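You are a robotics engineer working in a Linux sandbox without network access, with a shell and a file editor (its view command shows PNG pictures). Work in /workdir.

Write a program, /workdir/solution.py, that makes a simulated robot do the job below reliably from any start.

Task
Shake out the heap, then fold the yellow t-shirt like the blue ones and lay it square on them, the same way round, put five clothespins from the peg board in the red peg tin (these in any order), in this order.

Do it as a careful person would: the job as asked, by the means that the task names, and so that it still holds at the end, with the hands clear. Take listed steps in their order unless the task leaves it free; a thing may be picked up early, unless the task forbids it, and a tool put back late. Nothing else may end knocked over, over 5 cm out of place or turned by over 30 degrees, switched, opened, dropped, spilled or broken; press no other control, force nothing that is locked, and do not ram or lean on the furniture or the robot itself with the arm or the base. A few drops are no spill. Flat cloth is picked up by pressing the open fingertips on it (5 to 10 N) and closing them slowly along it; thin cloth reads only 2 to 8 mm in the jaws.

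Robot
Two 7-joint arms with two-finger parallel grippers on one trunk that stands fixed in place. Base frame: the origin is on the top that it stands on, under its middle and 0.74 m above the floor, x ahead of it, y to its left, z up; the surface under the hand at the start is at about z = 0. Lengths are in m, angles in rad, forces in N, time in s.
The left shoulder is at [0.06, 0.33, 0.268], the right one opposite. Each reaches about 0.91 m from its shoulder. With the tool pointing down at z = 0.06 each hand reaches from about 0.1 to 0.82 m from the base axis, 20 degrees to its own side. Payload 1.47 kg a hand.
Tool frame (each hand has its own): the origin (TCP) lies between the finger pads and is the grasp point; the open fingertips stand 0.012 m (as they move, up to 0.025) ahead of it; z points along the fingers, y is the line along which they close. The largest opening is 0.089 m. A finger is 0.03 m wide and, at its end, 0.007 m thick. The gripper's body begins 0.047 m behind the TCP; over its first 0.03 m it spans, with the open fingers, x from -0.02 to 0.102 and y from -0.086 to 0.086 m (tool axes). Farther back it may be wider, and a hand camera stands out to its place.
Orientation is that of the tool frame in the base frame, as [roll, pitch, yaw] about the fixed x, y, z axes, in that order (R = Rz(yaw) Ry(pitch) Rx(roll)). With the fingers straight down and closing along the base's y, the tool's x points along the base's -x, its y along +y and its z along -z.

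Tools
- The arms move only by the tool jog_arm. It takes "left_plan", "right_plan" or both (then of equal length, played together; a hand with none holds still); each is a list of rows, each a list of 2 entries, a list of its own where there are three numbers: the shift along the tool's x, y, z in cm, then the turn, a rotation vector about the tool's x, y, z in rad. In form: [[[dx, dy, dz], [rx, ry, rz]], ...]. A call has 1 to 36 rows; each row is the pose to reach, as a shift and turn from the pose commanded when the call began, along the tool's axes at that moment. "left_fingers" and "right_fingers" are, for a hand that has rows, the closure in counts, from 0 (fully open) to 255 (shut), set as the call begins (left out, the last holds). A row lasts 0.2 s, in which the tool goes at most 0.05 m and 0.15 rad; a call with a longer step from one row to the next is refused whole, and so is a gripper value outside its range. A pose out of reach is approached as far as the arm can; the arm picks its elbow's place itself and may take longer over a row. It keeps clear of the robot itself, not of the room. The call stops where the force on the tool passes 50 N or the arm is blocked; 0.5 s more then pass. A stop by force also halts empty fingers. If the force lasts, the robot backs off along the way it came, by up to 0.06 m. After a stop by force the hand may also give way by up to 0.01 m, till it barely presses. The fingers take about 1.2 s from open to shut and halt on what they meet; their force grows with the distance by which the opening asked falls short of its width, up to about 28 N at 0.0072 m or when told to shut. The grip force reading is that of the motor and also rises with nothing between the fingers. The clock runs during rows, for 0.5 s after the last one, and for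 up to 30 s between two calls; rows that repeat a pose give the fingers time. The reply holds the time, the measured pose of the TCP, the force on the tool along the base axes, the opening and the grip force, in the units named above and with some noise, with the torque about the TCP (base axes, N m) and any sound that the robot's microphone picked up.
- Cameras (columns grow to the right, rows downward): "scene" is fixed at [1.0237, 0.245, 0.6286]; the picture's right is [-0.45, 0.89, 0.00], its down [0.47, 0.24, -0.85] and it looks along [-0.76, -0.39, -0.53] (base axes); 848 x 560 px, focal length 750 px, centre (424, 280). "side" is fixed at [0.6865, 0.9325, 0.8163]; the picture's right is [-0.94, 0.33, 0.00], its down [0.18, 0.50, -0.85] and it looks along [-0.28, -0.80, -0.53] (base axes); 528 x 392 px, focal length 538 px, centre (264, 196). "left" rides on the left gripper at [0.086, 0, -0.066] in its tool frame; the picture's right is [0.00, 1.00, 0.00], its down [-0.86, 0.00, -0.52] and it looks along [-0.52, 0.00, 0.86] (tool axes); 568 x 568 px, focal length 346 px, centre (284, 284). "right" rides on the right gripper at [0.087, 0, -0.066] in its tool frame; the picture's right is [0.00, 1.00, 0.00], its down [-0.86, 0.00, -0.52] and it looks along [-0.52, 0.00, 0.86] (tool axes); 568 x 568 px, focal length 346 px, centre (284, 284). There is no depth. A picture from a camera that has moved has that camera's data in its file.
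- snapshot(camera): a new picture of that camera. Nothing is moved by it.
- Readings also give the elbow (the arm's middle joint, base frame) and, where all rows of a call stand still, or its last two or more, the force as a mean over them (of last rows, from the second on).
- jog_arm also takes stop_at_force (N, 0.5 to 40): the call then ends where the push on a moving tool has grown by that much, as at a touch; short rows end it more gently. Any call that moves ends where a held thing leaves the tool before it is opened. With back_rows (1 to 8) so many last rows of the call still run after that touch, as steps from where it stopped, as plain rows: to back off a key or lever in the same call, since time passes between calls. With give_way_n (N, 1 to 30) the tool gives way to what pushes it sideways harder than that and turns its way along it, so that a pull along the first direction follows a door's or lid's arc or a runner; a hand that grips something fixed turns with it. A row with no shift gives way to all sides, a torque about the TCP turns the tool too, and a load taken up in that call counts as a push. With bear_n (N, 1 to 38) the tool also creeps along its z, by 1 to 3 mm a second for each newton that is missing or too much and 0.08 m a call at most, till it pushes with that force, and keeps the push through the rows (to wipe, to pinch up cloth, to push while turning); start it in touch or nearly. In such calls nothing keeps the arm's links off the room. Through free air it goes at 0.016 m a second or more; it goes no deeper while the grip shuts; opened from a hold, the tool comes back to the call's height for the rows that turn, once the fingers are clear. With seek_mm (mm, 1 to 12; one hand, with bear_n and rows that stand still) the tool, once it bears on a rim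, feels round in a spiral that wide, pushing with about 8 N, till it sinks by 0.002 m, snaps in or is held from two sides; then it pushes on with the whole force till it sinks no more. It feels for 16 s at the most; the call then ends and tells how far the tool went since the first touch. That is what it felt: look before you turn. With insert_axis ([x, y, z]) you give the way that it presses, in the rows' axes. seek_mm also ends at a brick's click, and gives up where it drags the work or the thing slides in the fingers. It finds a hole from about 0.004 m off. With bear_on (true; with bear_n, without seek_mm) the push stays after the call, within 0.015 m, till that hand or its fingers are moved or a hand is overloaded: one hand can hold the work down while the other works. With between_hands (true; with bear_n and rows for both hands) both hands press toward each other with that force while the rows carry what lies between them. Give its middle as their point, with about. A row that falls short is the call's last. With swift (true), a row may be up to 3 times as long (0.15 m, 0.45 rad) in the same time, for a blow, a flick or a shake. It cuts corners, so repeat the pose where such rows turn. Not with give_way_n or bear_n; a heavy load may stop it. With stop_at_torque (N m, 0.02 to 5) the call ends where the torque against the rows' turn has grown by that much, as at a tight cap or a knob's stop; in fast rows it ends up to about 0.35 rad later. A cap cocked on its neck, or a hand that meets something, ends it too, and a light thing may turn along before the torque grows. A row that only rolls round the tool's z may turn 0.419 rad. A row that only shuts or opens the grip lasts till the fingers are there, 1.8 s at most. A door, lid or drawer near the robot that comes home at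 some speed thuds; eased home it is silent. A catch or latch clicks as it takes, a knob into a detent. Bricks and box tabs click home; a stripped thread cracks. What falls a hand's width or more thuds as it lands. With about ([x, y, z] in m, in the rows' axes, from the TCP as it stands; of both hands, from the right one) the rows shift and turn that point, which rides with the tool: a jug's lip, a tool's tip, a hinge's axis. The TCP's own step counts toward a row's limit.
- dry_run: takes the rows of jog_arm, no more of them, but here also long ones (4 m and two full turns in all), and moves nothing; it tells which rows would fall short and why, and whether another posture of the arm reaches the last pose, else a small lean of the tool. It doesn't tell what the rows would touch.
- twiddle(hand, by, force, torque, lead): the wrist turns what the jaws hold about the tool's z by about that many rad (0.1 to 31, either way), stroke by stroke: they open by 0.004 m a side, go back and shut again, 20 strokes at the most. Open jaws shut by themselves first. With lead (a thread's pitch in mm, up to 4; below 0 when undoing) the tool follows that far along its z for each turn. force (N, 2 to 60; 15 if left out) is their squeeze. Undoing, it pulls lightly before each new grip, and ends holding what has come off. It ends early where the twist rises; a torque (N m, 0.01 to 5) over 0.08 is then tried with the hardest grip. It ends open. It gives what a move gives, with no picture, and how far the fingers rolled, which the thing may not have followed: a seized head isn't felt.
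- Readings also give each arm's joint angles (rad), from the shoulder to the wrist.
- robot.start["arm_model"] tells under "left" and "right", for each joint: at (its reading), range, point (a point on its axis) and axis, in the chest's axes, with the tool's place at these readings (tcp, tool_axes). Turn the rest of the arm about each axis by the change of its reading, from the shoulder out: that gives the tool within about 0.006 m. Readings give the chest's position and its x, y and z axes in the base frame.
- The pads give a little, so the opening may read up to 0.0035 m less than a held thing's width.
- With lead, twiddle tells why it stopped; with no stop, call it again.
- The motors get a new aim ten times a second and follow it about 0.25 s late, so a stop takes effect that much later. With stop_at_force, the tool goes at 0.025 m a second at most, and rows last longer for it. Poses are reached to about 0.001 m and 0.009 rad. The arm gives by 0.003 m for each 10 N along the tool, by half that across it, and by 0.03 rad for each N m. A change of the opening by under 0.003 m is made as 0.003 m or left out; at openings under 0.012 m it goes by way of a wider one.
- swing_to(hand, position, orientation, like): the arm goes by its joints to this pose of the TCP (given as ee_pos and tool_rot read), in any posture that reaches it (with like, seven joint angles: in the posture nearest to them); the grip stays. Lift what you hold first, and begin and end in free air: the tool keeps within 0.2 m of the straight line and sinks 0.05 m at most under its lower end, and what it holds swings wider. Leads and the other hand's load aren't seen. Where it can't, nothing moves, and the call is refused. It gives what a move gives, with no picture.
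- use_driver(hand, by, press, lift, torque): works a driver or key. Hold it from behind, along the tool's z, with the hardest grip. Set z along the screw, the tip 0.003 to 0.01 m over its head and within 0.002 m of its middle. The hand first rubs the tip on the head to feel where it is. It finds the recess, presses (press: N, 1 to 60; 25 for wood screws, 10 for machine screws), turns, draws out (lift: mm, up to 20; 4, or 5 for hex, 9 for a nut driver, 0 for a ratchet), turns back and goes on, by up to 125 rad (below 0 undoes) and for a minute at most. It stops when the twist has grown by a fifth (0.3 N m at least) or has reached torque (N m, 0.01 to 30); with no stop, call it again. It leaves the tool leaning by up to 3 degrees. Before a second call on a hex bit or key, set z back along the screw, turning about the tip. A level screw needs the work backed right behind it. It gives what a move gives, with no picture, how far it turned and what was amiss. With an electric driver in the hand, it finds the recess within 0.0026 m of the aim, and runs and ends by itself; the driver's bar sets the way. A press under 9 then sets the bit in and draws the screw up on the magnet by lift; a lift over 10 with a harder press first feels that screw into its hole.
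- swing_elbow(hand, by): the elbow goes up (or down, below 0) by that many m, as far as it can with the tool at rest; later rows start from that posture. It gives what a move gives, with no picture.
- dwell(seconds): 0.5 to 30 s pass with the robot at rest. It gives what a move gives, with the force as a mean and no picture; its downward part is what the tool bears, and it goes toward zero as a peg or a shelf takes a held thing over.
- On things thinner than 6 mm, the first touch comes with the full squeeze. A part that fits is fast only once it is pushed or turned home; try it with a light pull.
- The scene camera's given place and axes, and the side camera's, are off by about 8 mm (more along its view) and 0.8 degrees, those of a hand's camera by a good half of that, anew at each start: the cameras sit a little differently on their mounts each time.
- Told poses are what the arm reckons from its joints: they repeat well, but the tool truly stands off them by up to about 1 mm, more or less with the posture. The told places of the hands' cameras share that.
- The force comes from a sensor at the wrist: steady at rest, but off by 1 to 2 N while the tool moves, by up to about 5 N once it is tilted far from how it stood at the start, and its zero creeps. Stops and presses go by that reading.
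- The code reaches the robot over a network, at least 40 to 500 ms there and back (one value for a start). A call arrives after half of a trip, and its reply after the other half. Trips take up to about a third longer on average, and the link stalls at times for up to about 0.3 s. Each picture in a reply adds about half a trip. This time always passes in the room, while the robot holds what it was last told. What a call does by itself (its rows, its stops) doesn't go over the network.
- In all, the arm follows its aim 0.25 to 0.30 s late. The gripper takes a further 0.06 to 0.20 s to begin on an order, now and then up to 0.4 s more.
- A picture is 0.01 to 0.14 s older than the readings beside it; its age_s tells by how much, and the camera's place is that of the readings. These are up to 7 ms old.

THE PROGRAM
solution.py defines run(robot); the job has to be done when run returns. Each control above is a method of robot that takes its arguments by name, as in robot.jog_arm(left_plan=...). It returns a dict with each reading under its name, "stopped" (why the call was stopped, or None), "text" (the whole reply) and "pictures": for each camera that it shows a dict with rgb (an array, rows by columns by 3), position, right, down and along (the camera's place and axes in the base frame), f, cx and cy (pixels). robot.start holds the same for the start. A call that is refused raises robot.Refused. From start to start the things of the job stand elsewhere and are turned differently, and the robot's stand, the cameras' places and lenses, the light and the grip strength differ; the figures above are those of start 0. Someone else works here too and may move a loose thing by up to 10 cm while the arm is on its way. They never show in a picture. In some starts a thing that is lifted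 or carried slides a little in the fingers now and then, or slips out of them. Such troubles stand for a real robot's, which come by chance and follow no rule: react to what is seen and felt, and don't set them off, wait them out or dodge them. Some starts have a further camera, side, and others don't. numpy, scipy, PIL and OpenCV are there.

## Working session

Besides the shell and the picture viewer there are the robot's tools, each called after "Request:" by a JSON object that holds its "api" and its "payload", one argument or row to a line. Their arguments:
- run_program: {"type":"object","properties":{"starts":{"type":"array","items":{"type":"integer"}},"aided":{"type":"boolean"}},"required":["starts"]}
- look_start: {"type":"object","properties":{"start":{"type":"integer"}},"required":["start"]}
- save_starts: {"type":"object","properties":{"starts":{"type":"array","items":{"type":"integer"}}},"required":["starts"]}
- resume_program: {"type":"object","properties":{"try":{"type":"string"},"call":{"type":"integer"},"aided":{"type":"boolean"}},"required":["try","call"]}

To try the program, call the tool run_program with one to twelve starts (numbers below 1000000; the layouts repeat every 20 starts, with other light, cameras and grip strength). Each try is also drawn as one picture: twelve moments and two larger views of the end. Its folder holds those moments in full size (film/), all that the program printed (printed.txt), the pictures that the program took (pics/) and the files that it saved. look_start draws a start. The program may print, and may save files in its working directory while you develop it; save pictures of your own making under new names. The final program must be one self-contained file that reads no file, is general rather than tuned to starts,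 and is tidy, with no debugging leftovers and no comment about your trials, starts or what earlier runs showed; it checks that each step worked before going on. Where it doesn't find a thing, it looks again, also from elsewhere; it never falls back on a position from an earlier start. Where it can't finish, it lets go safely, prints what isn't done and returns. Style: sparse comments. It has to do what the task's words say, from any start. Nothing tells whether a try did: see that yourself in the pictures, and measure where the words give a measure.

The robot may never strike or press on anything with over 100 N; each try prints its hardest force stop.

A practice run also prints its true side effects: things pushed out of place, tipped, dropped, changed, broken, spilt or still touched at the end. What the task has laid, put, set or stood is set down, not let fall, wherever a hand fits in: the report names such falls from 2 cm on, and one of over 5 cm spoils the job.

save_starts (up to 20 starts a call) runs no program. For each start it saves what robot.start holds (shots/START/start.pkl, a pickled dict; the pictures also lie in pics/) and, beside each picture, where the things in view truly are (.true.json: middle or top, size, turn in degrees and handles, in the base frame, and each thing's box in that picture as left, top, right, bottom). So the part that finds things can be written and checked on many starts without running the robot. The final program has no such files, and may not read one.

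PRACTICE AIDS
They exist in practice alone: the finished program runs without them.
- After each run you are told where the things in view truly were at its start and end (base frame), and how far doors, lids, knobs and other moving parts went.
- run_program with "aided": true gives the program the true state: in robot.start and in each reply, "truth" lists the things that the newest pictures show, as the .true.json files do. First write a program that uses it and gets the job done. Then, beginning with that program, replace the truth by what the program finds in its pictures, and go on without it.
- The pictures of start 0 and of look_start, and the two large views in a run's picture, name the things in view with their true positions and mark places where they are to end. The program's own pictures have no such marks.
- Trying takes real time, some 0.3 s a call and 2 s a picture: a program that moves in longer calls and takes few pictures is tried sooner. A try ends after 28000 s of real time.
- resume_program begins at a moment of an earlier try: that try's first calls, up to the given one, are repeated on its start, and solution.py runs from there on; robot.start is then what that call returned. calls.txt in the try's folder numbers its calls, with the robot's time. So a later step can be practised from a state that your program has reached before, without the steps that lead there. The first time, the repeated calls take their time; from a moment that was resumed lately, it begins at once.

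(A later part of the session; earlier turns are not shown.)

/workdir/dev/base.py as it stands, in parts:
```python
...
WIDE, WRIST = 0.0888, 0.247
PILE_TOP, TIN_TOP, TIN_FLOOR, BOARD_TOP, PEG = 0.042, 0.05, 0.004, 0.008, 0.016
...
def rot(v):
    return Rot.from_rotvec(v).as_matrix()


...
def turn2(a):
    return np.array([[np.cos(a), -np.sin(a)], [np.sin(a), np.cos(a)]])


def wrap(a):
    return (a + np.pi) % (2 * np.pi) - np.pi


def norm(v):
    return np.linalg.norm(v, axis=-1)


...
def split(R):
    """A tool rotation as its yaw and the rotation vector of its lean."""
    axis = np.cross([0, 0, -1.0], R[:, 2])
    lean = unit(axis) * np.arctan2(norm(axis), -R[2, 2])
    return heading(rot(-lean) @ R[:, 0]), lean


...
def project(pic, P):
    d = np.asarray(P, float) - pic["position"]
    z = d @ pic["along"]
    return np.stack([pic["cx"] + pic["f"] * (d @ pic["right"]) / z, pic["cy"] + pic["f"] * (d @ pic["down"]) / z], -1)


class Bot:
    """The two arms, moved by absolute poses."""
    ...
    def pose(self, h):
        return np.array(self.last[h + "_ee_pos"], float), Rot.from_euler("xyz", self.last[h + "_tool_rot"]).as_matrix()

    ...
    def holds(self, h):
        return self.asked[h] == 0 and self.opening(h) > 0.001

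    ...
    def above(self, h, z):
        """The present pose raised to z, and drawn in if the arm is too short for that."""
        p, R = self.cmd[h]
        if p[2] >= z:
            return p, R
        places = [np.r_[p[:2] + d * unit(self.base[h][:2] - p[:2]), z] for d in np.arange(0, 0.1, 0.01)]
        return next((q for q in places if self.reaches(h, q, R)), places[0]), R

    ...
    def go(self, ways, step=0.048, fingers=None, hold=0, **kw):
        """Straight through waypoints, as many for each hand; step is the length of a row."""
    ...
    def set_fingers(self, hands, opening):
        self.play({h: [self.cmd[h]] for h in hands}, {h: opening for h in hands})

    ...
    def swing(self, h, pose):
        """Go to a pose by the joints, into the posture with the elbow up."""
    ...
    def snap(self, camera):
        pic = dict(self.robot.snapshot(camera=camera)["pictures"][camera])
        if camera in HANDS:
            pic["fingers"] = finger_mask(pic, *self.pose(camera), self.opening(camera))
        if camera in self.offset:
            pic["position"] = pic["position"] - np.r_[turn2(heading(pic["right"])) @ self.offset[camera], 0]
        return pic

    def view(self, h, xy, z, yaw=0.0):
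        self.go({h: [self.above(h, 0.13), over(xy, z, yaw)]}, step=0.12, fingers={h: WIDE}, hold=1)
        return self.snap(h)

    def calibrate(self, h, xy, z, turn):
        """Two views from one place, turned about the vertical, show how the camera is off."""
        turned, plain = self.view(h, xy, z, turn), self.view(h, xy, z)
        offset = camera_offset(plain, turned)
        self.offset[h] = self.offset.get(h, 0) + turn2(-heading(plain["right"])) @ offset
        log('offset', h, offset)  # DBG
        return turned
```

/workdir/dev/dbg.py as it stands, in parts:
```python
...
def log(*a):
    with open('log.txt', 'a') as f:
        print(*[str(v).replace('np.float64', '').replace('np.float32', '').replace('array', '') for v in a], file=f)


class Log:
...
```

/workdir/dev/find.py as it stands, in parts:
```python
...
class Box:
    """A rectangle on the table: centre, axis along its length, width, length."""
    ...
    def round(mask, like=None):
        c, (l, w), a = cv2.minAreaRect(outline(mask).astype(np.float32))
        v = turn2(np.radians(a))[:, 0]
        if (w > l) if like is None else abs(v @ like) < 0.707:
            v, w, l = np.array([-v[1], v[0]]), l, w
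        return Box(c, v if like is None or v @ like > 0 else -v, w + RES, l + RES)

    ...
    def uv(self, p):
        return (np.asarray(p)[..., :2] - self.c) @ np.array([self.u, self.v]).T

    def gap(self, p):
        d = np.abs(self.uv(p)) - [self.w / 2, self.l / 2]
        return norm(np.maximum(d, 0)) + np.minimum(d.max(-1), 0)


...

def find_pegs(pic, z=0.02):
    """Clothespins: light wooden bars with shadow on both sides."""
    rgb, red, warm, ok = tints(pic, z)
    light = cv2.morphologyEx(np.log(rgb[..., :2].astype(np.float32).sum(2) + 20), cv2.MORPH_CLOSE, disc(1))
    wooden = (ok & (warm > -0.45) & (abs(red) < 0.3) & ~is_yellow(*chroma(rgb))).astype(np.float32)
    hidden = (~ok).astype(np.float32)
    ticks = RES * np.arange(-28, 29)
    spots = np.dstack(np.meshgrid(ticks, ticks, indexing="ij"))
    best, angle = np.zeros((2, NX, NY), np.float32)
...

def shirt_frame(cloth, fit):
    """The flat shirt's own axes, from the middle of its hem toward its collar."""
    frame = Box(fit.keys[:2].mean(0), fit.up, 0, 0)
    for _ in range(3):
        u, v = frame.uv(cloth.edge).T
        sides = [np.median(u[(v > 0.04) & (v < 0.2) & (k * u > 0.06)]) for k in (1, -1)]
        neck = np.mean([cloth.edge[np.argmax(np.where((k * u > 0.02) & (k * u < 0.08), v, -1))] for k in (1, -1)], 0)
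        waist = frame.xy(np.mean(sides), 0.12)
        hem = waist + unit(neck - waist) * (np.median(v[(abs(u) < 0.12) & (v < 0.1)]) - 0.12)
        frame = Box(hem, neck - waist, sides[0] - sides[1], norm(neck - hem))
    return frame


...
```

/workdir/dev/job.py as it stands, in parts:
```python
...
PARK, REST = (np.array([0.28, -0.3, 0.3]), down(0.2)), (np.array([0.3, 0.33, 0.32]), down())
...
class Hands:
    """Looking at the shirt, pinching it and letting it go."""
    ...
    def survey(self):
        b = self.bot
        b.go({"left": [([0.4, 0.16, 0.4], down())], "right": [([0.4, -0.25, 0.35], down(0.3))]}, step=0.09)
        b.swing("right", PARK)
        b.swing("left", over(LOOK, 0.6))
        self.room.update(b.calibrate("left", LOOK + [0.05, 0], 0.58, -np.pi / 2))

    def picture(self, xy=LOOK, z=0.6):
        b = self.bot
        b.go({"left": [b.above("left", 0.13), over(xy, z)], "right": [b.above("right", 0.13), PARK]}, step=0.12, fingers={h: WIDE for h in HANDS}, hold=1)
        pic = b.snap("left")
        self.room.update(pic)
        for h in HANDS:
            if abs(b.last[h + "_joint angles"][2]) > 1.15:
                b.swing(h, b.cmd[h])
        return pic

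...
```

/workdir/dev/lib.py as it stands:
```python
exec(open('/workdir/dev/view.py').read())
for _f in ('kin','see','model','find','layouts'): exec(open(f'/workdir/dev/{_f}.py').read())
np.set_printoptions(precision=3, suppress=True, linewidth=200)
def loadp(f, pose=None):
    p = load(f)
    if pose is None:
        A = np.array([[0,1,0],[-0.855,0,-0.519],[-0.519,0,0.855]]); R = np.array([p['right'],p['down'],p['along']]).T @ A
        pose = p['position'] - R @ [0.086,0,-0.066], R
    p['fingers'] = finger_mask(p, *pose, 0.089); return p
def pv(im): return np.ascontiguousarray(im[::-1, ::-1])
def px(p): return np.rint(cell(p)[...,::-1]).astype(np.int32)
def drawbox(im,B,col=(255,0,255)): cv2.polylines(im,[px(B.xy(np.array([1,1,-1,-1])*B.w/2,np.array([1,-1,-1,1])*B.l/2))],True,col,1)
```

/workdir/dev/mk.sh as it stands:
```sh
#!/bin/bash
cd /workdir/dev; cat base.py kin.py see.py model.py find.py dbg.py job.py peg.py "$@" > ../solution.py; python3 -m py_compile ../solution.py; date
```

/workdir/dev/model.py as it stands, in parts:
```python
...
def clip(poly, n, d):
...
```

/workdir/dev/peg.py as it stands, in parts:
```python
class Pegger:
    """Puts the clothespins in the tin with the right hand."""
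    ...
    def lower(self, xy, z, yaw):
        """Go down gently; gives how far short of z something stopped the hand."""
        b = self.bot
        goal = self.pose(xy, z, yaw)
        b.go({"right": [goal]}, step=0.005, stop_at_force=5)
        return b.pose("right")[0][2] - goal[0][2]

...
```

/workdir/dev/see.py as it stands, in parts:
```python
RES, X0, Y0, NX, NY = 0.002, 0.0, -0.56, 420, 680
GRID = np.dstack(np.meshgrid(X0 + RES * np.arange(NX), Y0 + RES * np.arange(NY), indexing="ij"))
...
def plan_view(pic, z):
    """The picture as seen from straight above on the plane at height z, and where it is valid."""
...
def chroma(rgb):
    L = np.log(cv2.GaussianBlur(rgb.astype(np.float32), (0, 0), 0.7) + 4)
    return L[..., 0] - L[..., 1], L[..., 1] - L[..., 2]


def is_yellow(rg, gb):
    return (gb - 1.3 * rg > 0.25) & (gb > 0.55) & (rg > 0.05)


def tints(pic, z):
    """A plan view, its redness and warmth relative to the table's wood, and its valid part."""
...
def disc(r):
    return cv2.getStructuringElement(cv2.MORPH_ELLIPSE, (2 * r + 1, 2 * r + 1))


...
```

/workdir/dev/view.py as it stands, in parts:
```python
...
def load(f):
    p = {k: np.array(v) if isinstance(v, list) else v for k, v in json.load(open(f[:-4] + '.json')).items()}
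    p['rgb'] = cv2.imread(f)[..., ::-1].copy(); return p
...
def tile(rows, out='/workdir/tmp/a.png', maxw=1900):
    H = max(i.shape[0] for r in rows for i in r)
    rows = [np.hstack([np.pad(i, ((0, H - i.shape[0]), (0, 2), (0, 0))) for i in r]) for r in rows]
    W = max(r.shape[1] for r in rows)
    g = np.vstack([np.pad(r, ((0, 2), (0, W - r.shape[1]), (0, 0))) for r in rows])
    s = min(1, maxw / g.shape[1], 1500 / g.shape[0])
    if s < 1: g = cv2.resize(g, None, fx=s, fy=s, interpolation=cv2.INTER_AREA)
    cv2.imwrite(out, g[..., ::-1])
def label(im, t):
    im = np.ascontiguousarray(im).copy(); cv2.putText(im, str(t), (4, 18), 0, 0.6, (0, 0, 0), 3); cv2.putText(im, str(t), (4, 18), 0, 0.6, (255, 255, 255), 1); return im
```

View /workdir/runs/020_start0/film.png

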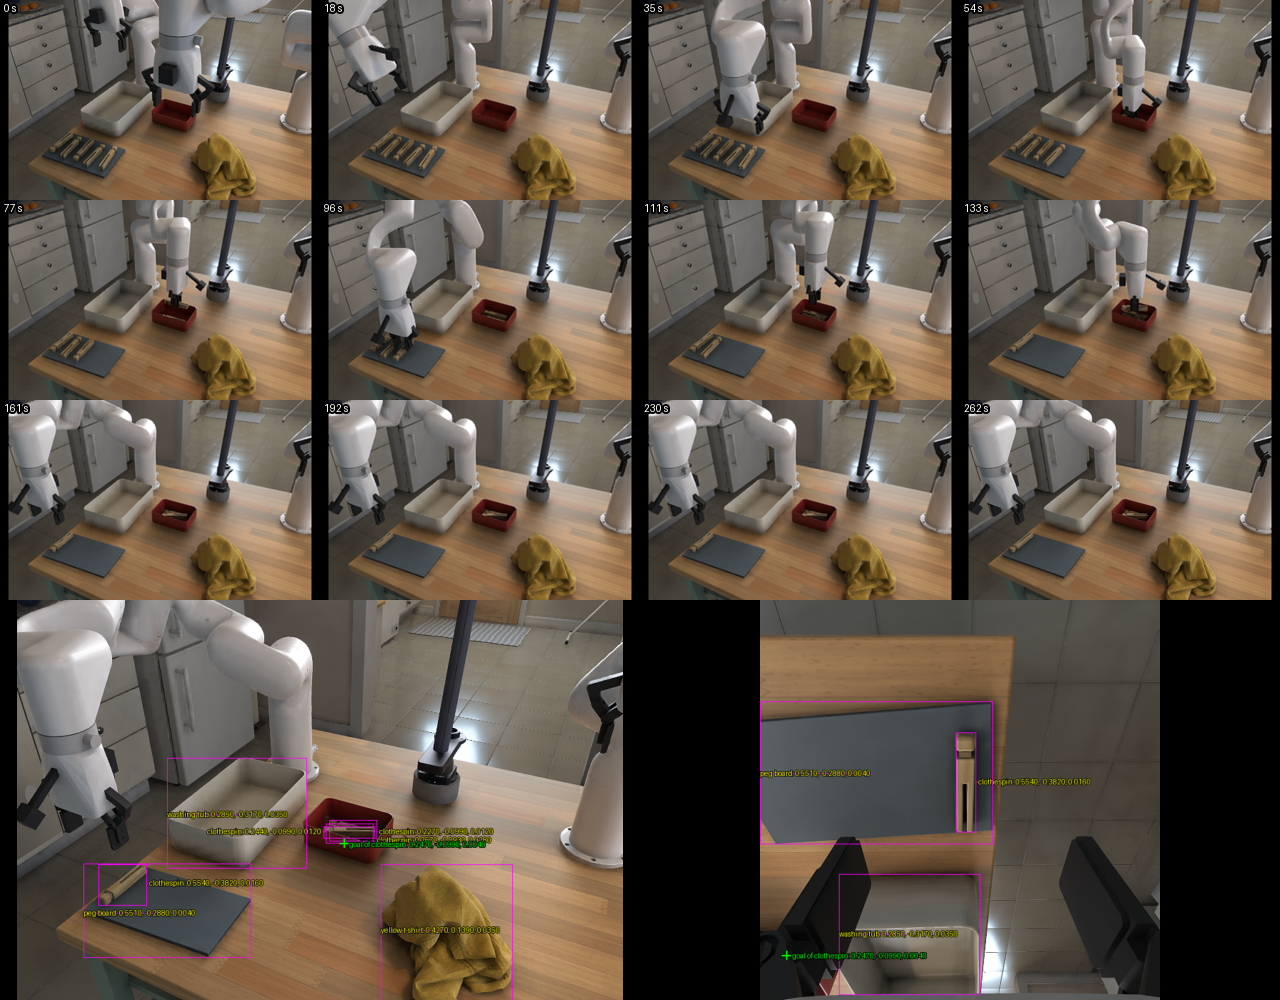

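```bash
cd /workdir/dev; cp peg.py old/peg1.py; python3 - <<'E'
s=open('base.py').read()
s=s.replace("""step=0.12, fingers={h: WIDE}, hold=1)
        return self.snap(h)
""","""step=0.12, fingers={} if self.holds(h) else {h: WIDE}, hold=1)
        pic = self.snap(h)
        self.raise_elbow(h)
        return pic

    def raise_elbow(self, h):
        if abs(self.last[h + "_joint angles"][2]) > 1.15 and not self.holds(h):
            self.swing(h, self.cmd[h])
""")
open('base.py','w').write(s)
s=open('job.py').read()
s=s.replace("""            if abs(b.last[h + "_joint angles"][2]) > 1.15:
                b.swing(h, b.cmd[h])
""","""            b.raise_elbow(h)
""")
open('job.py','w').write(s)
E
cat > mw.py <<'E'
P = {}
import json


def run(robot):
    robot = Log(robot)
    b = Bot(robot)
    hands = Hands(b)
    hands.survey()
    pg = Pegger(hands)
    h = "right"
    b.go({"left": [b.above("left", 0.2), REST]}, step=0.1)
    b.calibrate(h, pg.PLACES[0], 0.36, np.pi / 2)
    rng = np.random.default_rng(int(abs(robot.start['left_ee_pos'][0]) * 1e4))
    data = []

    def pegs():
        return [t for t in robot.truth if t['name'] == 'clothespin']

    def keep(pic, tag):
        k = len(data)
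        np.savez_compressed(f'peg{k}.npz', **{a: pic[a] for a in ('rgb', 'position', 'right', 'down', 'along', 'f', 'cx', 'cy', 'fingers')})
        data.append(dict(tag=tag, pegs=[(t['centre'], t['yaw']) for t in pegs()]))
        json.dump(data, open('pegs.json', 'w'))
    keep(b.view(h, [0.56, -0.22], 0.4), 'over')
    ps = sorted(pegs(), key=lambda t: -t['centre'][1])
    top = np.array(ps[0]['centre'][:2])
    for t, (xy, z, roll) in zip(ps[:3], (([top[0] + 0.0, top[1] + 0.085], 0.003, 0), ([0.495, top[1] + 0.06], 0.003, 0), ([0.4, -0.005], 0.05, 0.9))):
        c, yaw = np.array(t['centre'][:2]), np.radians(t['yaw'])
        b.go({h: [b.above(h, 0.13), pg.pose(c, 0.12, yaw), pg.pose(c, 0.03, yaw)]}, fingers={h: 0.036})
        pg.lower(c, 0.011, yaw)
        b.set_fingers([h], 0)
        y2 = rng.uniform(-0.5, 0.5) + (np.pi / 2 if xy[0] > 0.5 else 0)
        p, R = pg.pose(np.array(xy), z, y2)
        b.go({h: [pg.pose(c, 0.09, yaw), pg.pose(np.array(xy), 0.09, y2), (p, R @ rot([roll, 0, 0]))]})
        b.set_fingers([h], 0.03)
        b.go({h: [b.above(h, 0.14)]})
    for xy in ([0.56, -0.22], [0.54, -0.05], [0.36, -0.06]):
        keep(b.view(h, xy, 0.36), 'over')
    b.view(h, [0.48, -0.15], 0.5)
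    for t in sorted(pegs(), key=lambda t: -t['centre'][1])[:4]:
        c, yaw = np.array(t['centre'][:2]), np.radians(t['yaw'])
        b.go({h: [b.above(h, 0.13), pg.pose(c, 0.12, yaw)]}, step=0.1, fingers={h: WIDE}, hold=1)
        keep(b.snap(h), 'close')
E
./mk.sh mw.py
```

```text
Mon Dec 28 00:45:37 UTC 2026
```

Request:
{"api": "run_program", "payload": {
  "starts": [0,4,9,10,13,16],
  "aided": true
}}

```text
start 0: the program ran to its end; ended at 86 s after 48 calls; force stops 0; side effects: dolly peg2 was dropped, not set down; clothespin was let fall 5 cm into its place; picture: runs/021_start0/film.png
truly, at the start (base frame, m): yellow t-shirt middle [0.427, 0.139, 0.035], its own corners (two of the hem, then the upper outer ends) [[0.383, 0.147, 0.001], [0.433, 0.167, 0.002], [0.543, 0.149, 0.001], [0.387, 0.082, 0.001]], the middle of its top edge [0.457, 0.14, 0.057], 18% lying open; clothespin middle [0.554, -0.382, 0.016], turned 0.0 degrees; peg tin top [0.247, -0.099, 0.004], turned 90.0 degrees; clothespin middle [0.556, -0.335, 0.016], turned -174.0 degrees; clothespin middle [0.541, -0.195, 0.016], turned -172.0 degrees; clothespin middle [0.549, -0.288, 0.016], turned 5.0 degrees; clothespin middle [0.551, -0.241, 0.016], turned -179.0 degrees; washing tub middle [0.304, -0.313, 0.035], turned -1.0 degrees; peg board middle [0.551, -0.288, 0.004], turned -176.0 degrees; red peg tin middle [0.247, -0.099, 0.025], turned 90.0 degrees
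truly, at the end (base frame, m): yellow t-shirt middle [0.427, 0.139, 0.034], its own corners (two of the hem, then the upper outer ends) [[0.383, 0.147, 0.001], [0.433, 0.167, 0.002], [0.543, 0.149, 0.001], [0.387, 0.082, 0.001]], the middle of its top edge [0.458, 0.14, 0.055], 18% lying open; clothespin middle [0.544, -0.109, 0.008], turned 117.0 degrees; peg tin top [0.247, -0.099, 0.004], turned 90.0 degrees; clothespin middle [0.497, -0.133, 0.016], turned 174.0 degrees; clothespin middle [0.391, 0.022, 0.008], turned 7.0 degrees; clothespin middle [0.556, -0.335, 0.016], turned -174.0 degrees; clothespin middle [0.554, -0.382, 0.016], turned 0.0 degrees; peg board middle [0.551, -0.288, 0.004], turned -176.0 degrees; washing tub middle [0.304, -0.313, 0.035], turned -1.0 degrees; folded blue t-shirt middle [0.474, 0.533, 0.031], turned 95.0 degrees; red peg tin middle [0.247, -0.099, 0.025], turned 90.0 degrees; folded blue t-shirt middle [0.472, 0.538, 0.01], turned 92.0 degrees

start 4: the program ran to its end; ended at 85 s after 49 calls; force stops 0; side effects: dolly peg2 was dropped, not set down; clothespin was let fall 5 cm into its place; picture: runs/021_start4/film.png
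truly, at the start (base frame, m): yellow t-shirt middle [0.531, 0.143, 0.032], its own corners (two of the hem, then the upper outer ends) [[0.535, 0.064, 0.001], [0.527, 0.136, 0.001], [0.629, 0.192, 0.001], [0.454, 0.088, 0.001]], the middle of its top edge [0.554, 0.227, 0.006], 20% lying open; clothespin middle [0.639, -0.215, 0.016], turned -7.0 degrees; peg tin top [0.326, -0.129, 0.004], turned 84.0 degrees; clothespin middle [0.636, -0.262, 0.016], turned 174.0 degrees; clothespin middle [0.624, -0.308, 0.016], turned -12.0 degrees; clothespin middle [0.65, -0.121, 0.016], turned 176.0 degrees; clothespin middle [0.651, -0.169, 0.016], turned 169.0 degrees; washing tub middle [0.392, -0.312, 0.035], turned -1.0 degrees; red peg tin middle [0.326, -0.129, 0.025], turned 84.0 degrees; peg board middle [0.641, -0.215, 0.004], turned 172.0 degrees
truly, at the end (base frame, m): yellow t-shirt middle [0.531, 0.143, 0.032], its own corners (two of the hem, then the upper outer ends) [[0.535, 0.064, 0.001], [0.527, 0.136, 0.001], [0.629, 0.192, 0.001], [0.454, 0.088, 0.001]], the middle of its top edge [0.554, 0.227, 0.006], 20% lying open; clothespin middle [0.649, -0.035, 0.008], turned -89.0 degrees; peg tin top [0.326, -0.129, 0.004], turned 84.0 degrees; clothespin middle [0.495, -0.062, 0.008], turned 158.0 degrees; clothespin middle [0.4, 0.033, 0.008], turned 1.0 degrees; clothespin middle [0.636, -0.262, 0.016], turned 174.0 degrees; clothespin middle [0.624, -0.308, 0.016], turned -12.0 degrees; peg board middle [0.641, -0.215, 0.004], turned 172.0 degrees; washing tub middle [0.392, -0.312, 0.035], turned -1.0 degrees; red peg tin middle [0.326, -0.129, 0.025], turned 84.0 degrees; folded blue t-shirt middle [0.509, 0.449, 0.031], turned 90.0 degrees;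 folded blue t-shirt middle [0.51, 0.458, 0.01], turned 88.0 degrees

start 9: the program ran to its end; ended at 74 s after 49 calls; force stops 0; side effects: dolly peg2 was dropped, not set down; clothespin was let fall 5 cm into its place; picture: runs/021_start9/film.png
truly, at the start (base frame, m): yellow t-shirt middle [0.549, 0.137, 0.032], its own corners (two of the hem, then the upper outer ends) [[0.545, 0.216, 0.001], [0.553, 0.144, 0.001], [0.451, 0.088, 0.001], [0.626, 0.192, 0.001]], the middle of its top edge [0.526, 0.052, 0.006], 21% lying open; clothespin middle [0.622, -0.185, 0.016], turned -163.0 degrees; peg tin top [0.374, -0.113, 0.004], turned 89.0 degrees; clothespin middle [0.643, -0.277, 0.016], turned 14.0 degrees; clothespin middle [0.639, -0.229, 0.016], turned -170.0 degrees; clothespin middle [0.657, -0.322, 0.016], turned -165.0 degrees; clothespin middle [0.662, -0.369, 0.016], turned 9.0 degrees; washing tub middle [0.378, -0.314, 0.035], turned -1.0 degrees; peg board middle [0.645, -0.276, 0.004], turned -167.0 degrees; red peg tin middle [0.374, -0.113, 0.025], turned 89.0 degrees
truly, at the end (base frame, m): yellow t-shirt middle [0.549, 0.137, 0.032], its own corners (two of the hem, then the upper outer ends) [[0.545, 0.216, 0.001], [0.553, 0.144, 0.001], [0.452, 0.088, 0.001], [0.626, 0.192, 0.001]], the middle of its top edge [0.526, 0.052, 0.005], 21% lying open; clothespin middle [0.622, -0.1, 0.008], turned -84.0 degrees; peg tin top [0.374, -0.113, 0.004], turned 89.0 degrees; clothespin middle [0.494, -0.125, 0.008], turned -161.0 degrees; clothespin middle [0.406, 0.046, 0.008], turned 17.0 degrees; clothespin middle [0.657, -0.322, 0.016], turned -165.0 degrees; clothespin middle [0.662, -0.369, 0.016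], turned 9.0 degrees; peg board middle [0.645, -0.276, 0.004], turned -167.0 degrees; washing tub middle [0.378, -0.314, 0.035], turned -1.0 degrees; folded blue t-shirt middle [0.504, 0.451, 0.031], turned 112.0 degrees; red peg tin middle [0.374, -0.113, 0.025], turned 89.0 degrees; folded blue t-shirt middle [0.502, 0.459, 0.01], turned 110.0 degrees

start 10: the program ran to its end; ended at 77 s after 49 calls; force stops 0; side effects: clothespin was let fall 5 cm into its place; picture: runs/021_start10/film.png
truly, at the start (base frame, m): yellow t-shirt middle [0.553, 0.14, 0.035], its own corners (two of the hem, then the upper outer ends) [[0.597, 0.133, 0.001], [0.547, 0.113, 0.002], [0.437, 0.13, 0.001], [0.593, 0.198, 0.001]], the middle of its top edge [0.523, 0.14, 0.057], 18% lying open; clothespin middle [0.679, -0.135, 0.016], turned 163.0 degrees; peg tin top [0.363, -0.094, 0.004], turned 66.0 degrees; clothespin middle [0.634, -0.269, 0.016], turned 161.0 degrees; clothespin middle [0.647, -0.223, 0.016], turned -20.0 degrees; clothespin middle [0.669, -0.182, 0.016], turned 156.0 degrees; clothespin middle [0.611, -0.31, 0.016], turned -25.0 degrees; washing tub middle [0.346, -0.326, 0.035], turned 4.0 degrees; red peg tin middle [0.363, -0.094, 0.025], turned 66.0 degrees; folded blue t-shirt middle [0.54, 0.45, 0.031], turned 85.0 degrees; folded blue t-shirt middle [0.542, 0.463, 0.01], turned 82.0 degrees; peg board middle [0.649, -0.224, 0.004], turned 159.0 degrees
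truly, at the end (base frame, m): yellow t-shirt middle [0.553, 0.14, 0.035], its own corners (two of the hem, then the upper outer ends) [[0.597, 0.133, 0.001], [0.547, 0.113, 0.002], [0.437, 0.13, 0.001], [0.593, 0.198, 0.001]], the middle of its top edge [0.523, 0.14, 0.057], 18% lying open; clothespin middle [0.678, -0.049, 0.008], turned -80.0 degrees; peg tin top [0.363, -0.094, 0.004], turned 66.0 degrees; clothespin middle [0.494, -0.076, 0.008], turned 157.0 degrees; clothespin middle [0.389, 0.029, 0.008], turned 27.0 degrees; clothespin middle [0.634, -0.269, 0.016], turned 161.0 degrees; clothespin middle [0.611, -0.31, 0.016], turned -25.0 degrees; peg board middle [0.649, -0.224, 0.004], turned 159.0 degrees; washing tub middle [0.346, -0.326, 0.035], turned 4.0 degrees; red peg tin middle [0.363, -0.094, 0.025], turned 66.0 degrees; folded blue t-shirt middle [0.54, 0.45, 0.031], turned 85.0 degrees; folded blue t-shirt middle [0.542, 0.463, 0.01], turned 82.0 degrees

start 13: the program ran to its end; ended at 80 s after 49 calls; force stops 0; side effects: clothespin was let fall 5 cm into its place; picture: runs/021_start13/film.png
truly, at the start (base frame, m): yellow t-shirt middle [0.549, 0.137, 0.032], its own corners (two of the hem, then the upper outer ends) [[0.545, 0.216, 0.001], [0.553, 0.144, 0.001], [0.451, 0.087, 0.001], [0.626, 0.192, 0.001]], the middle of its top edge [0.526, 0.052, 0.006], 21% lying open; clothespin middle [0.66, -0.238, 0.016], turned 4.0 degrees; peg tin top [0.327, -0.104, 0.004], turned 78.0 degrees; clothespin middle [0.672, -0.284, 0.016], turned 11.0 degrees; clothespin middle [0.651, -0.097, 0.016], turned -177.0 degrees; clothespin middle [0.66, -0.191, 0.016], turned -172.0 degrees; clothespin middle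 [0.651, -0.144, 0.016], turned 9.0 degrees; washing tub middle [0.329, -0.314, 0.035], turned -1.0 degrees; red peg tin middle [0.327, -0.104, 0.025], turned 78.0 degrees; folded blue t-shirt middle [0.486, 0.487, 0.031], turned 81.0 degrees; peg board middle [0.658, -0.191, 0.004], turned 7.0 degrees; folded blue t-shirt middle [0.489, 0.5, 0.01], turned 78.0 degrees
truly, at the end (base frame, m): yellow t-shirt middle [0.549, 0.137, 0.032], its own corners (two of the hem, then the upper outer ends) [[0.545, 0.216, 0.001], [0.553, 0.144, 0.001], [0.451, 0.087, 0.001], [0.626, 0.192, 0.001]], the middle of its top edge [0.526, 0.052, 0.006], 21% lying open; clothespin middle [0.652, -0.014, 0.008], turned -115.0 degrees; peg tin top [0.327, -0.104, 0.004], turned 78.0 degrees; clothespin middle [0.495, -0.038, 0.008], turned -20.0 degrees; clothespin middle [0.405, 0.007, 0.008], turned 179.0 degrees; clothespin middle [0.672, -0.284, 0.016], turned 11.0 degrees; clothespin middle [0.66, -0.238, 0.016], turned 4.0 degrees; peg board middle [0.658, -0.191, 0.004], turned 7.0 degrees; washing tub middle [0.329, -0.314, 0.035], turned -1.0 degrees; folded blue t-shirt middle [0.486, 0.487, 0.031], turned 81.0 degrees; red peg tin middle [0.327, -0.104, 0.025], turned 78.0 degrees; folded blue t-shirt middle [0.489, 0.5, 0.01], turned 78.0 degrees

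start 16: the program ran to its end; ended at 95 s after 49 calls; force stops 0; side effects: dolly peg2 was dropped, not set down; clothespin was let fall 5 cm into its place; picture: runs/021_start16/film.png
truly, at the start (base frame, m): yellow t-shirt middle [0.553, 0.14, 0.035], its own corners (two of the hem, then the upper outer ends) [[0.597, 0.133, 0.001], [0.547, 0.113, 0.002], [0.437, 0.13, 0.001], [0.593, 0.198, 0.001]], the middle of its top edge [0.523, 0.14, 0.057], 18% lying open; clothespin middle [0.618, -0.062, 0.016], turned -169.0 degrees; peg tin top [0.373, -0.117, 0.004], turned 109.0 degrees; clothespin middle [0.624, -0.109, 0.016], turned 17.0 degrees; clothespin middle [0.646, -0.201, 0.016], turned 12.0 degrees; clothespin middle [0.665, -0.245, 0.016], turned 19.0 degrees; clothespin middle [0.64, -0.154, 0.016], turned -164.0 degrees; washing tub middle [0.384, -0.315, 0.035], turned 0.0 degrees; red peg tin middle [0.373, -0.117, 0.025], turned 109.0 degrees; peg board middle [0.638, -0.154, 0.004], turned 15.0 degrees
truly, at the end (base frame, m): yellow t-shirt middle [0.553, 0.14, 0.035], its own corners (two of the hem, then the upper outer ends) [[0.597, 0.133, 0.001], [0.547, 0.113, 0.002], [0.437, 0.13, 0.001], [0.593, 0.198, 0.001]], the middle of its top edge [0.523, 0.14, 0.057], 18% lying open; clothespin middle [0.617, 0.024, 0.008], turned -66.0 degrees; peg tin top [0.375, -0.12, 0.004], turned 109.0 degrees; clothespin middle [0.496, -0.003, 0.008], turned -2.0 degrees; clothespin middle [0.393, 0.02, 0.008], turned -162.0 degrees; clothespin middle [0.665, -0.246, 0.016], turned 19.0 degrees; clothespin middle [0.646, -0.202, 0.016], turned 12.0 degrees; peg board middle [0.639, -0.156, 0.004], turned 15.0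 degrees; washing tub middle [0.384, -0.315, 0.035], turned 0.0 degrees; red peg tin middle [0.375, -0.12, 0.025], turned 109.0 degrees; folded blue t-shirt middle [0.537, 0.499, 0.031], turned 72.0 degrees; folded blue t-shirt middle [0.542, 0.506, 0.01], turned 70.0 degrees
```

```bash
cd /workdir/dev; cat > pegdata.py <<'E'
exec(open('/workdir/dev/lib.py').read())
def pegdata(run='021'):
    out=[]
    for d in sorted(glob.glob(f'/workdir/runs/{run}_start*')):
        for k,e in enumerate(json.load(open(d+'/pegs.json'))):
            p={a:(v if v.ndim else float(v)) for a,v in np.load(f'{d}/peg{k}.npz').items()}
            out.append((d.split('start')[1]+'/'+str(k),e['tag'],p,e['pegs']))
    return out
E
cat > /tmp/t.py <<'E'
exec(open('/workdir/dev/pegdata.py').read())
D=pegdata()
rows=[]
for s in ('0','4','10','16'):
    rows.append([label(cv2.resize(p['rgb'][:420],None,fx=0.8,fy=0.8,interpolation=cv2.INTER_AREA),n) for n,t,p,g in D if n in (s+'/2',s+'/4',s+'/5',s+'/6')])
tile(rows)
E
python3 /tmp/t.py
```

```text
(no output)
```

View /workdir/tmp/a.png

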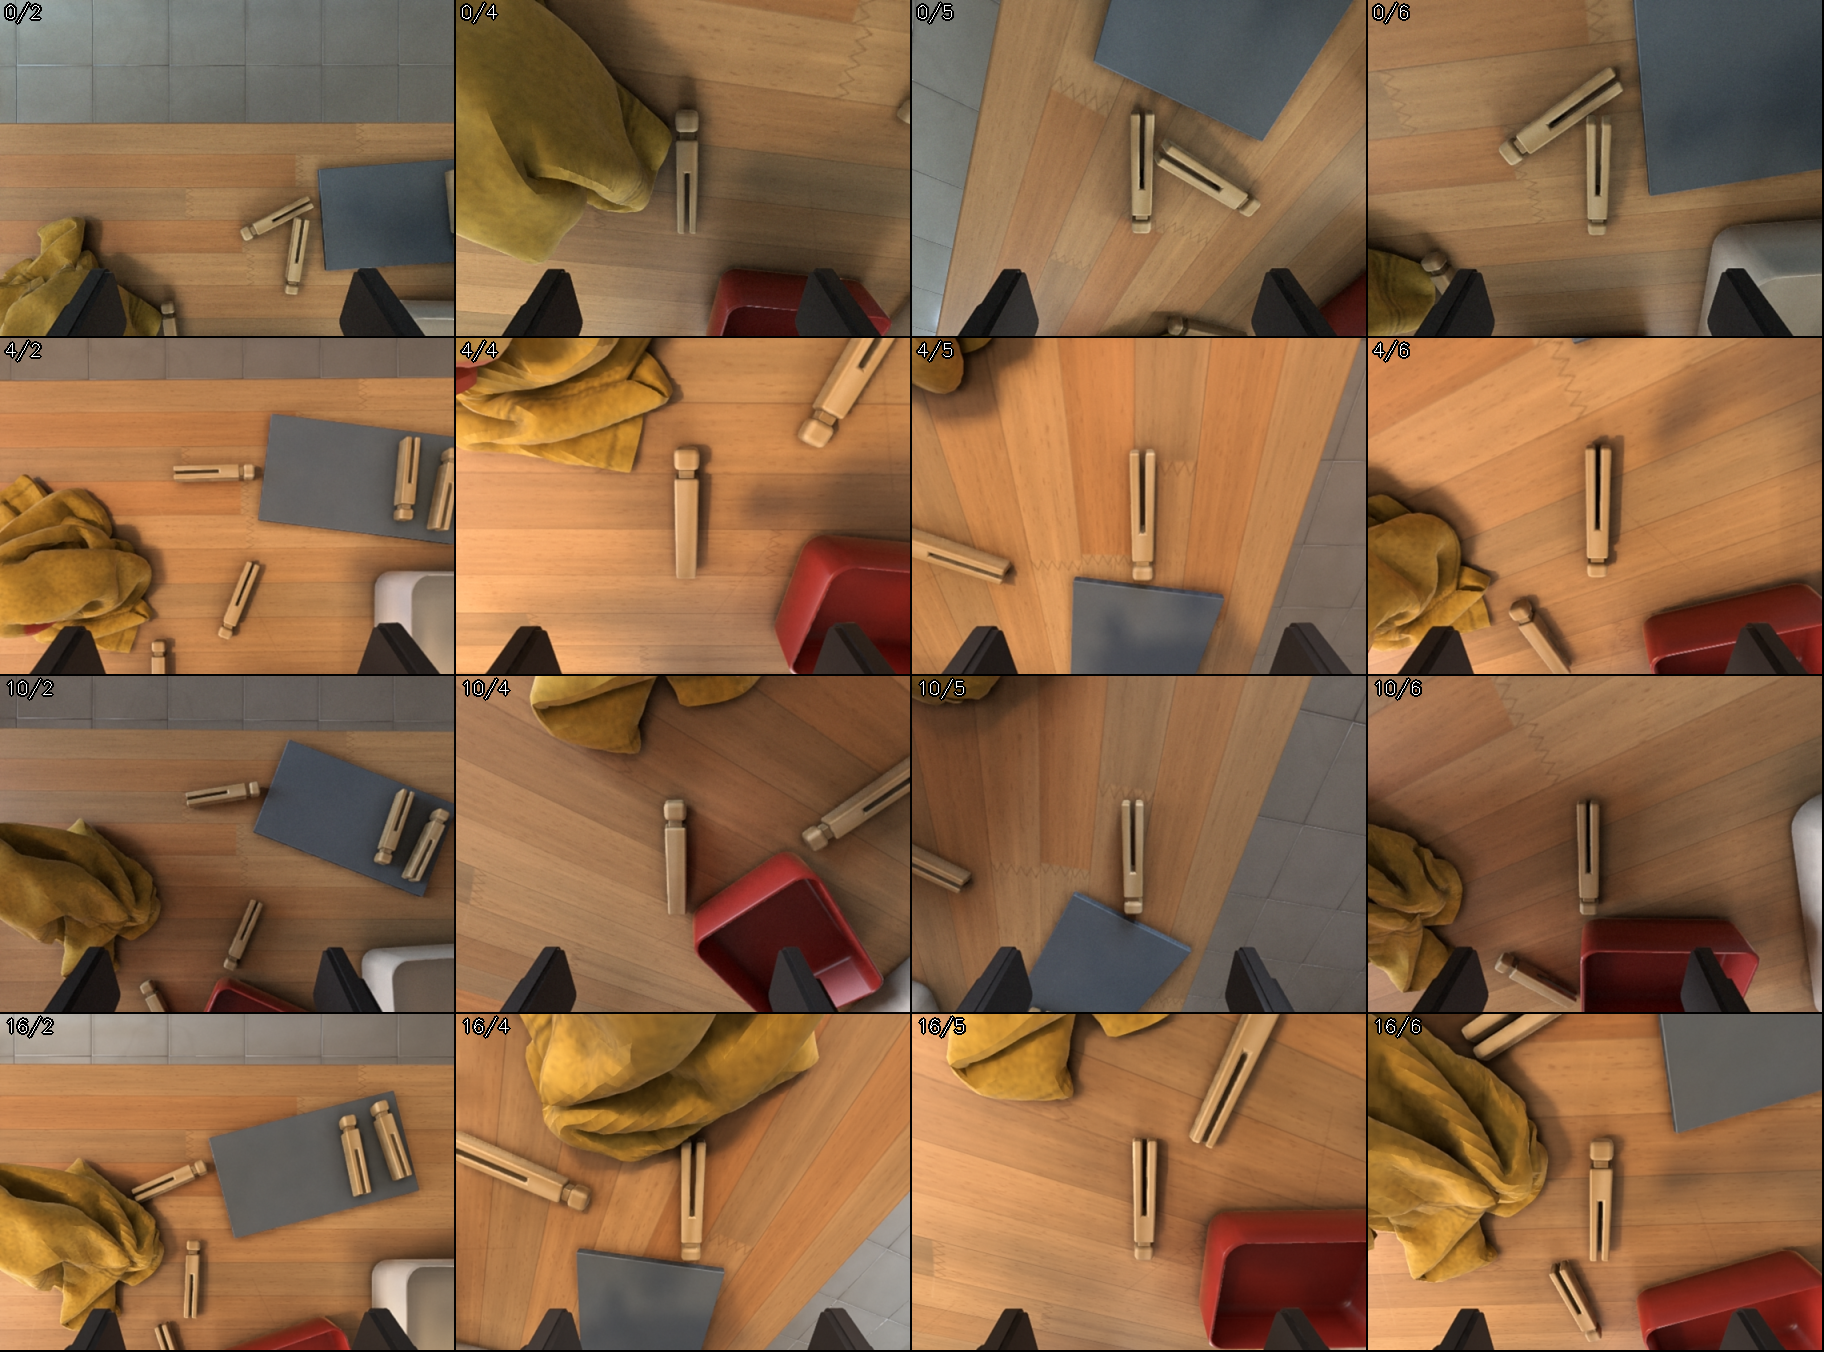

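```bash
cd /workdir/dev; python3 - <<'E'
s=open('find.py').read()
a=s.index('def find_pegs'); b=s.index('def shirt_frame')
new='''def peg_bars(pic):
    """Light wooden bars with shadow on both sides, and what each lies on."""
    rgb, red, warm, ok = tints(pic, 0.02)
    light = cv2.morphologyEx(np.log(rgb[..., :2].astype(np.float32).sum(2) + 20), cv2.MORPH_CLOSE, disc(1))
    wooden = (ok & (warm > -0.45) & (abs(red) < 0.3) & ~is_yellow(*chroma(rgb))).astype(np.float32)
    ticks = RES * np.arange(-28, 29)
    spots = np.dstack(np.meshgrid(ticks, ticks, indexing="ij"))
    best, angle = np.zeros((2, NX, NY), np.float32)

    def mean(field, *boxes):
        kernels = [np.clip(0.5 - box.gap(spots) / RES, 0, 1).astype(np.float32) for box in boxes]
        return cv2.filter2D(field, -1, sum(s * k / k.sum() for s, k in zip((1, -1), kernels)))

    for a in np.radians(np.arange(0, 180, 6)):
        bar = Box([0, 0], turn2(a)[:, 0], 0.011, 0.094)
        steps = [mean(light, Box(bar.xy(0, 0), bar.v, 0.011, 0.08), Box(bar.xy(u, 0), bar.v, 0.004, 0.08)) for u in (-0.011, 0.011)]
        score = np.minimum(np.mean(steps, 0), 3 * np.min(steps, 0) + 0.1) * (mean(wooden, bar) > 0.7)
        angle[score > best] = a
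        best = np.maximum(best, score)
    for _ in range(30):
        at = np.unravel_index(np.argmax(best), best.shape)
        if best[at] < 0.04:
            return
        bar = Box(GRID[at], turn2(angle[at])[:, 0], PEG, 0.096)
        bar.floor = BOARD_TOP * (np.median(warm[abs(bar.gap(GRID) - 0.008) < 0.003]) < -0.35)
        best[Box(bar.c, bar.v, 0.026, 0.08).gap(GRID) < 0] = 0
        yield bar


def peg_patterns():
    """The top of a clothespin in millimetres: upright with its slot, or on its side; head either way."""
    v, u = np.mgrid[-53:54, -12:13]
    solid = (abs(u) < 7.5) & (abs(v) < 48) & (abs(v - 31.5) > 2)
    return [cv2.GaussianBlur(p.astype(np.float32), (0, 0), 1)[::way] for p in (solid, solid & ~((abs(u) < 2) & (v < 5))) for way in (1, -1)]


def find_pegs(pic):
    light = np.log(pic["rgb"][..., :2].astype(np.float32).sum(2) + 20)
    v, u = np.mgrid[-93:94, -18:19] * 0.001
    patterns, found = peg_patterns(), []
    for bar in peg_bars(pic):
        fits = []
        for a in np.radians(np.arange(-7.5, 8, 1.5)):
            frame = Box(bar.c, turn2(a) @ bar.v, 0, 0)
            x, y = project(pic, np.dstack([frame.xy(u, v), 0 * u + bar.floor + PEG - 0.001])).astype(np.float32).transpose(2, 0, 1)
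            patch = cv2.remap(light, x, y, cv2.INTER_LINEAR, borderMode=cv2.BORDER_REPLICATE)
            patch = np.tanh((patch - cv2.GaussianBlur(patch, (0, 0), 4)) / 0.15)
            for pattern in patterns:
                sharp = pattern - cv2.GaussianBlur(pattern, (0, 0), 4)
                _, score, _, (i, j) = cv2.minMaxLoc(cv2.matchTemplate(patch, sharp, cv2.TM_CCOEFF_NORMED))
                fits.append((score, frame.xy(u[0, i + 12], v[j + 53, 0]), frame.v))
        score, c, axis = max(fits, key=lambda fit: fit[0])
        peg = Box(c, axis, PEG, 0.096)
        peg.score, peg.floor = score, bar.floor
        found.append(peg)
    pegs = []
    for peg in sorted(found, key=lambda peg: -peg.score):
        if peg.score > PEG_MIN and all(other.gap(peg.c) > 0.003 for other in pegs):
            pegs.append(peg)
    return pegs


'''
open('find.py','w').write(s[:a]+new+s[b:])
E
cat > /tmp/t.py <<'E'
exec(open('/workdir/dev/pegdata.py').read())
PEG_MIN=0.2
import time
D=pegdata(); T=[];F=[]
t0=time.time()
for n,t,p,g in D:
    ps=find_pegs(p); ok=plan_view(p,0.02)[1]
    s=''
    used=set()
    for c,y in g:
        B=Box(c[:2],turn2(np.radians(y))[:,0],0.02,0.1)
        vis=ok[B.gap(GRID)<0].mean()
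        m=[q for q in ps if norm(q.c-c[:2])<0.014 and abs(wrap(2*(q.yaw-B.yaw)))<0.4]
        for q in m: used.add(id(q))
        if vis>0.97:
            d=norm(p['position'][:2]-c[:2])/p['position'][2]
            s+=f" {'B' if c[2]>0.012 else 'w'}{m[0].score:.2f}" if m else f" MISS({d:.1f})"
            if m: T.append((m[0].score,t,c[2]>0.012,*B.uv(m[0].c),np.degrees(wrap(2*(m[0].yaw-B.yaw))/2),d,(m[0].floor>0)==(c[2]>0.012)))
    f=[q for q in ps if id(q) not in used]
    print(n,t,s,'| F',[(round(q.score,2),tuple(q.c.round(2))) for q in f[:2]].__str__().replace('np.float64',''))
print((time.time()-t0)/len(D))
E
python3 /tmp/t.py
```

```text
0/0 over  B0.74 B0.86 B0.82 B0.86 | F [(0.58, ((0.33), (-0.4))), (0.57, ((0.35), (-0.06)))]
0/1 over  w0.81 B0.82 | F [(0.59, ((0.36), (-0.07))), (0.57, ((0.44), (-0.45)))]
0/2 over  w0.86 B0.75 w0.87 | F [(0.58, ((0.4), (-0.3))), (0.47, ((0.65), (-0.21)))]
0/3 over  w0.71 B0.79 w0.88 | F [(0.59, ((0.22), (-0.31))), (0.58, ((0.19), (0.08)))]
0/4 close  w0.88 | F [(0.48, ((0.22), (-0.01))), (0.46, ((0.28), (0.15)))]
0/5 close  w0.85 B0.79 | F [(0.63, ((0.56), (0.12))), (0.58, ((0.64), (0.13)))]
0/6 close  w0.80 B0.79 | F [(0.59, ((0.29), (0.02))), (0.58, ((0.28), (-0.35)))]
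0/7 close  B0.87 B0.78 | F [(0.59, ((0.49), (-0.32))), (0.59, ((0.47), (-0.51)))]
10/0 over  B0.83 B0.86 B0.86 B0.84 B0.80 | F [(0.56, ((0.56), (-0.4))), (0.55, ((0.45), (0.01)))]
10/1 over  w0.83 B0.86 B0.80 | F [(0.6, ((0.54), (-0.1))), (0.59, ((0.54), (-0.4)))]
10/2 over  w0.85 w0.85 w0.82 B0.56 | F [(0.57, ((0.42), (0.17))), (0.52, ((0.68), (-0.29)))]
10/3 over  w0.85 w0.81 | F [(0.52, ((0.6), (-0.25))), (0.52, ((0.22), (-0.17)))]
10/4 close  w0.80 | F [(0.58, ((0.14), (0.05))), (0.58, ((0.27), (-0.11)))]
10/5 close  w0.87 | F [(0.57, ((0.54), (-0.19))), (0.56, ((0.64), (-0.25)))]
10/6 close  w0.83 w0.68 | F [(0.53, ((0.29), (-0.24))), (0.49, ((0.1), (-0.14)))]
10/7 close  B0.83 B0.76 | F [(0.6, ((0.75), (-0.17))), (0.59, ((0.38), (-0.3)))]
13/0 over  B0.85 B0.74 B0.88 B0.87 B0.87 | F [(0.51, ((0.44), (0.0))), (0.48, ((0.39), (-0.23)))]
13/1 over  w0.87 B0.72 B0.85 | F [(0.56, ((0.55), (-0.4))), (0.52, ((0.45), (0.0)))]
13/2 over  w0.83 w0.90 w0.82 MISS(0.7) B0.52 | F [(0.58, ((0.67), (-0.27))), (0.51, ((0.4), (-0.27)))]
13/3 over  w0.84 w0.83 | F [(0.57, ((0.17), (0.08))), (0.52, ((0.62), (-0.28)))]
13/4 close  w0.83 | F [(0.54, ((0.18), (-0.21))), (0.47, ((0.24), (-0.05)))]
13/5 close  w0.87 | F [(0.59, ((0.44), (-0.17))), (0.55, ((0.66), (-0.31)))]
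13/6 close  w0.85 w0.80 | F [(0.6, ((0.2), (-0.08))), (0.53, ((0.43), (0.15)))]
13/7 close  B0.84 B0.86 | F [(0.61, ((0.47), (-0.47))), (0.58, ((0.45), (-0.14)))]
16/0 over  B0.85 B0.85 B0.86 B0.77 B0.82 | F [(0.66, ((0.51), (-0.3))), (0.59, ((0.32), (-0.41)))]
16/1 over  B0.74 B0.86 | F [(0.71, ((0.51), (-0.3))), (0.66, ((0.42), (0.04)))]
16/2 over  w0.81 w0.86 w0.82 B0.66 B0.62 | F [(0.59, ((0.35), (0.19))), (0.59, ((0.39), (-0.3)))]
16/3 over  w0.79 w0.83 w0.85 | F [(0.57, ((0.17), (0.19))), (0.56, ((0.22), (-0.31)))]
16/4 close  w0.82 B0.50 MISS(1.5) | F [(0.58, ((0.6), (-0.34))), (0.5, ((0.75), (-0.19)))]
16/5 close  w0.80 | F [(0.59, ((-0.0), (0.07))), (0.58, ((0.08), (0.07)))]
16/6 close  w0.86 w0.77 | F [(0.59, ((0.22), (0.28))), (0.58, ((0.26), (0.13)))]
16/7 close  B0.69 B0.83 | F [(0.6, ((0.33), (-0.21))), (0.58, ((0.31), (0.01)))]
4/0 over  B0.82 B0.77 B0.72 B0.81 B0.81 | F [(0.59, ((0.33), (-0.41))), (0.58, ((0.39), (0.08)))]
4/1 over  w0.83 B0.75 B0.71 | F [(0.58, ((0.56), (-0.24))), (0.58, ((0.36), (-0.39)))]
4/2 over  w0.81 w0.78 w0.80 B0.69 B0.60 | F [(0.59, ((0.4), (0.21))), (0.58, ((0.33), (0.11)))]
4/3 over  w0.82 w0.75 | F [(0.59, ((0.24), (0.18))), (0.51, ((0.24), (0.09)))]
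4/4 close  w0.76 | F [(0.59, ((0.26), (0.23))), (0.58, ((0.25), (0.16)))]
4/5 close  w0.81 MISS(1.5) MISS(1.7) | F [(0.61, ((0.56), (-0.24))), (0.6, ((0.57), (-0.17)))]
4/6 close  w0.79 w0.75 | F [(0.59, ((0.26), (-0.04))), (0.58, ((0.33), (0.16)))]
4/7 close  B0.78 B0.67 | F [(0.58, ((0.31), (-0.42))), (0.58, ((0.48), (-0.45)))]
9/0 over  B0.88 B0.73 B0.85 B0.65 B0.56 | F [(0.6, ((0.51), (-0.34))), (0.58, ((0.39), (0.06)))]
9/1 over  w0.83 w0.83 B0.58 B0.56 | F [(0.57, ((0.45), (-0.0))), (0.53, ((0.56), (-0.4)))]
9/2 over  w0.85 w0.81 | F [(0.58, ((0.38), (-0.3))), (0.57, ((0.38), (0.2)))]
9/3 over  MISS(0.7) w0.72 w0.80 | F [(0.56, ((0.2), (0.19))), (0.56, ((0.44), (-0.13)))]
9/4 close  w0.79 | F [(0.58, ((0.22), (-0.16))), (0.52, ((0.13), (0.22)))]
9/5 close  w0.85 w0.69 B0.50 B0.67 | F [(0.57, ((0.75), (-0.23))), (0.56, ((0.38), (-0.38)))]
9/6 close  w0.87 | F [(0.62, ((0.25), (-0.11))), (0.59, ((0.27), (-0.38)))]
9/7 close  B0.84 B0.66 | F [(0.57, ((0.56), (-0.4))), (0.53, ((0.49), (-0.19)))]
3.573183079560598
```

```bash
cd /workdir/dev; cat > /tmp/t2.py <<'E'
exec(open('/workdir/dev/pegdata.py').read())
src=open('/workdir/dev/find.py').read()
src=src.replace("fits.append((score, frame.xy(u[0, i + 12], v[j + 53, 0]), frame.v))","fits.append((score, frame.xy(u[0, i + 12], v[j + 53, 0]), frame.v*(1 if kk%2==0 else -1)))").replace("for pattern in patterns:","for kk,pattern in enumerate(patterns):")
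exec(src)
PEG_MIN=0.3
import pickle
D=pegdata(); out=[]
v,u=np.mgrid[-60:61,-18:19]*0.001
for n,t,p,g in D:
    for q in find_pegs(p):
        m=[1 for c,y in g if norm(q.c-c[:2])<0.014 and abs(wrap(2*(q.yaw-np.radians(y))))<0.4]
        x,y=project(p,np.dstack([q.xy(u,v),0*u+q.floor+PEG-0.001])).astype(np.float32).transpose(2,0,1)
        out.append((n,t,bool(m),q.score,q.floor,norm(p['position'][:2]-q.c)/p['position'][2],cv2.remap(p['rgb'],x,y,cv2.INTER_LINEAR),q.c))
pickle.dump(out,open('/tmp/cands.pkl','wb'))
E
python3 /tmp/t2.py; cat > /tmp/t3.py <<'E'
exec(open('/workdir/dev/lib.py').read())
import pickle
C=pickle.load(open('/tmp/cands.pkl','rb'))
T=sorted([c for c in C if c[2]],key=lambda c:c[3]); F=sorted([c for c in C if not c[2]],key=lambda c:-c[3])
print(len(T),len(F))
up=lambda c: cv2.resize(c[6],None,fx=1.5,fy=1.5)
tile([[up(c) for c in T[:32]],[up(c) for c in T[32::3][:32]],[up(c) for c in F[:32]],[up(c) for c in F[32:64]]])
E
python3 /tmp/t3.py
```

```text
142 418
```

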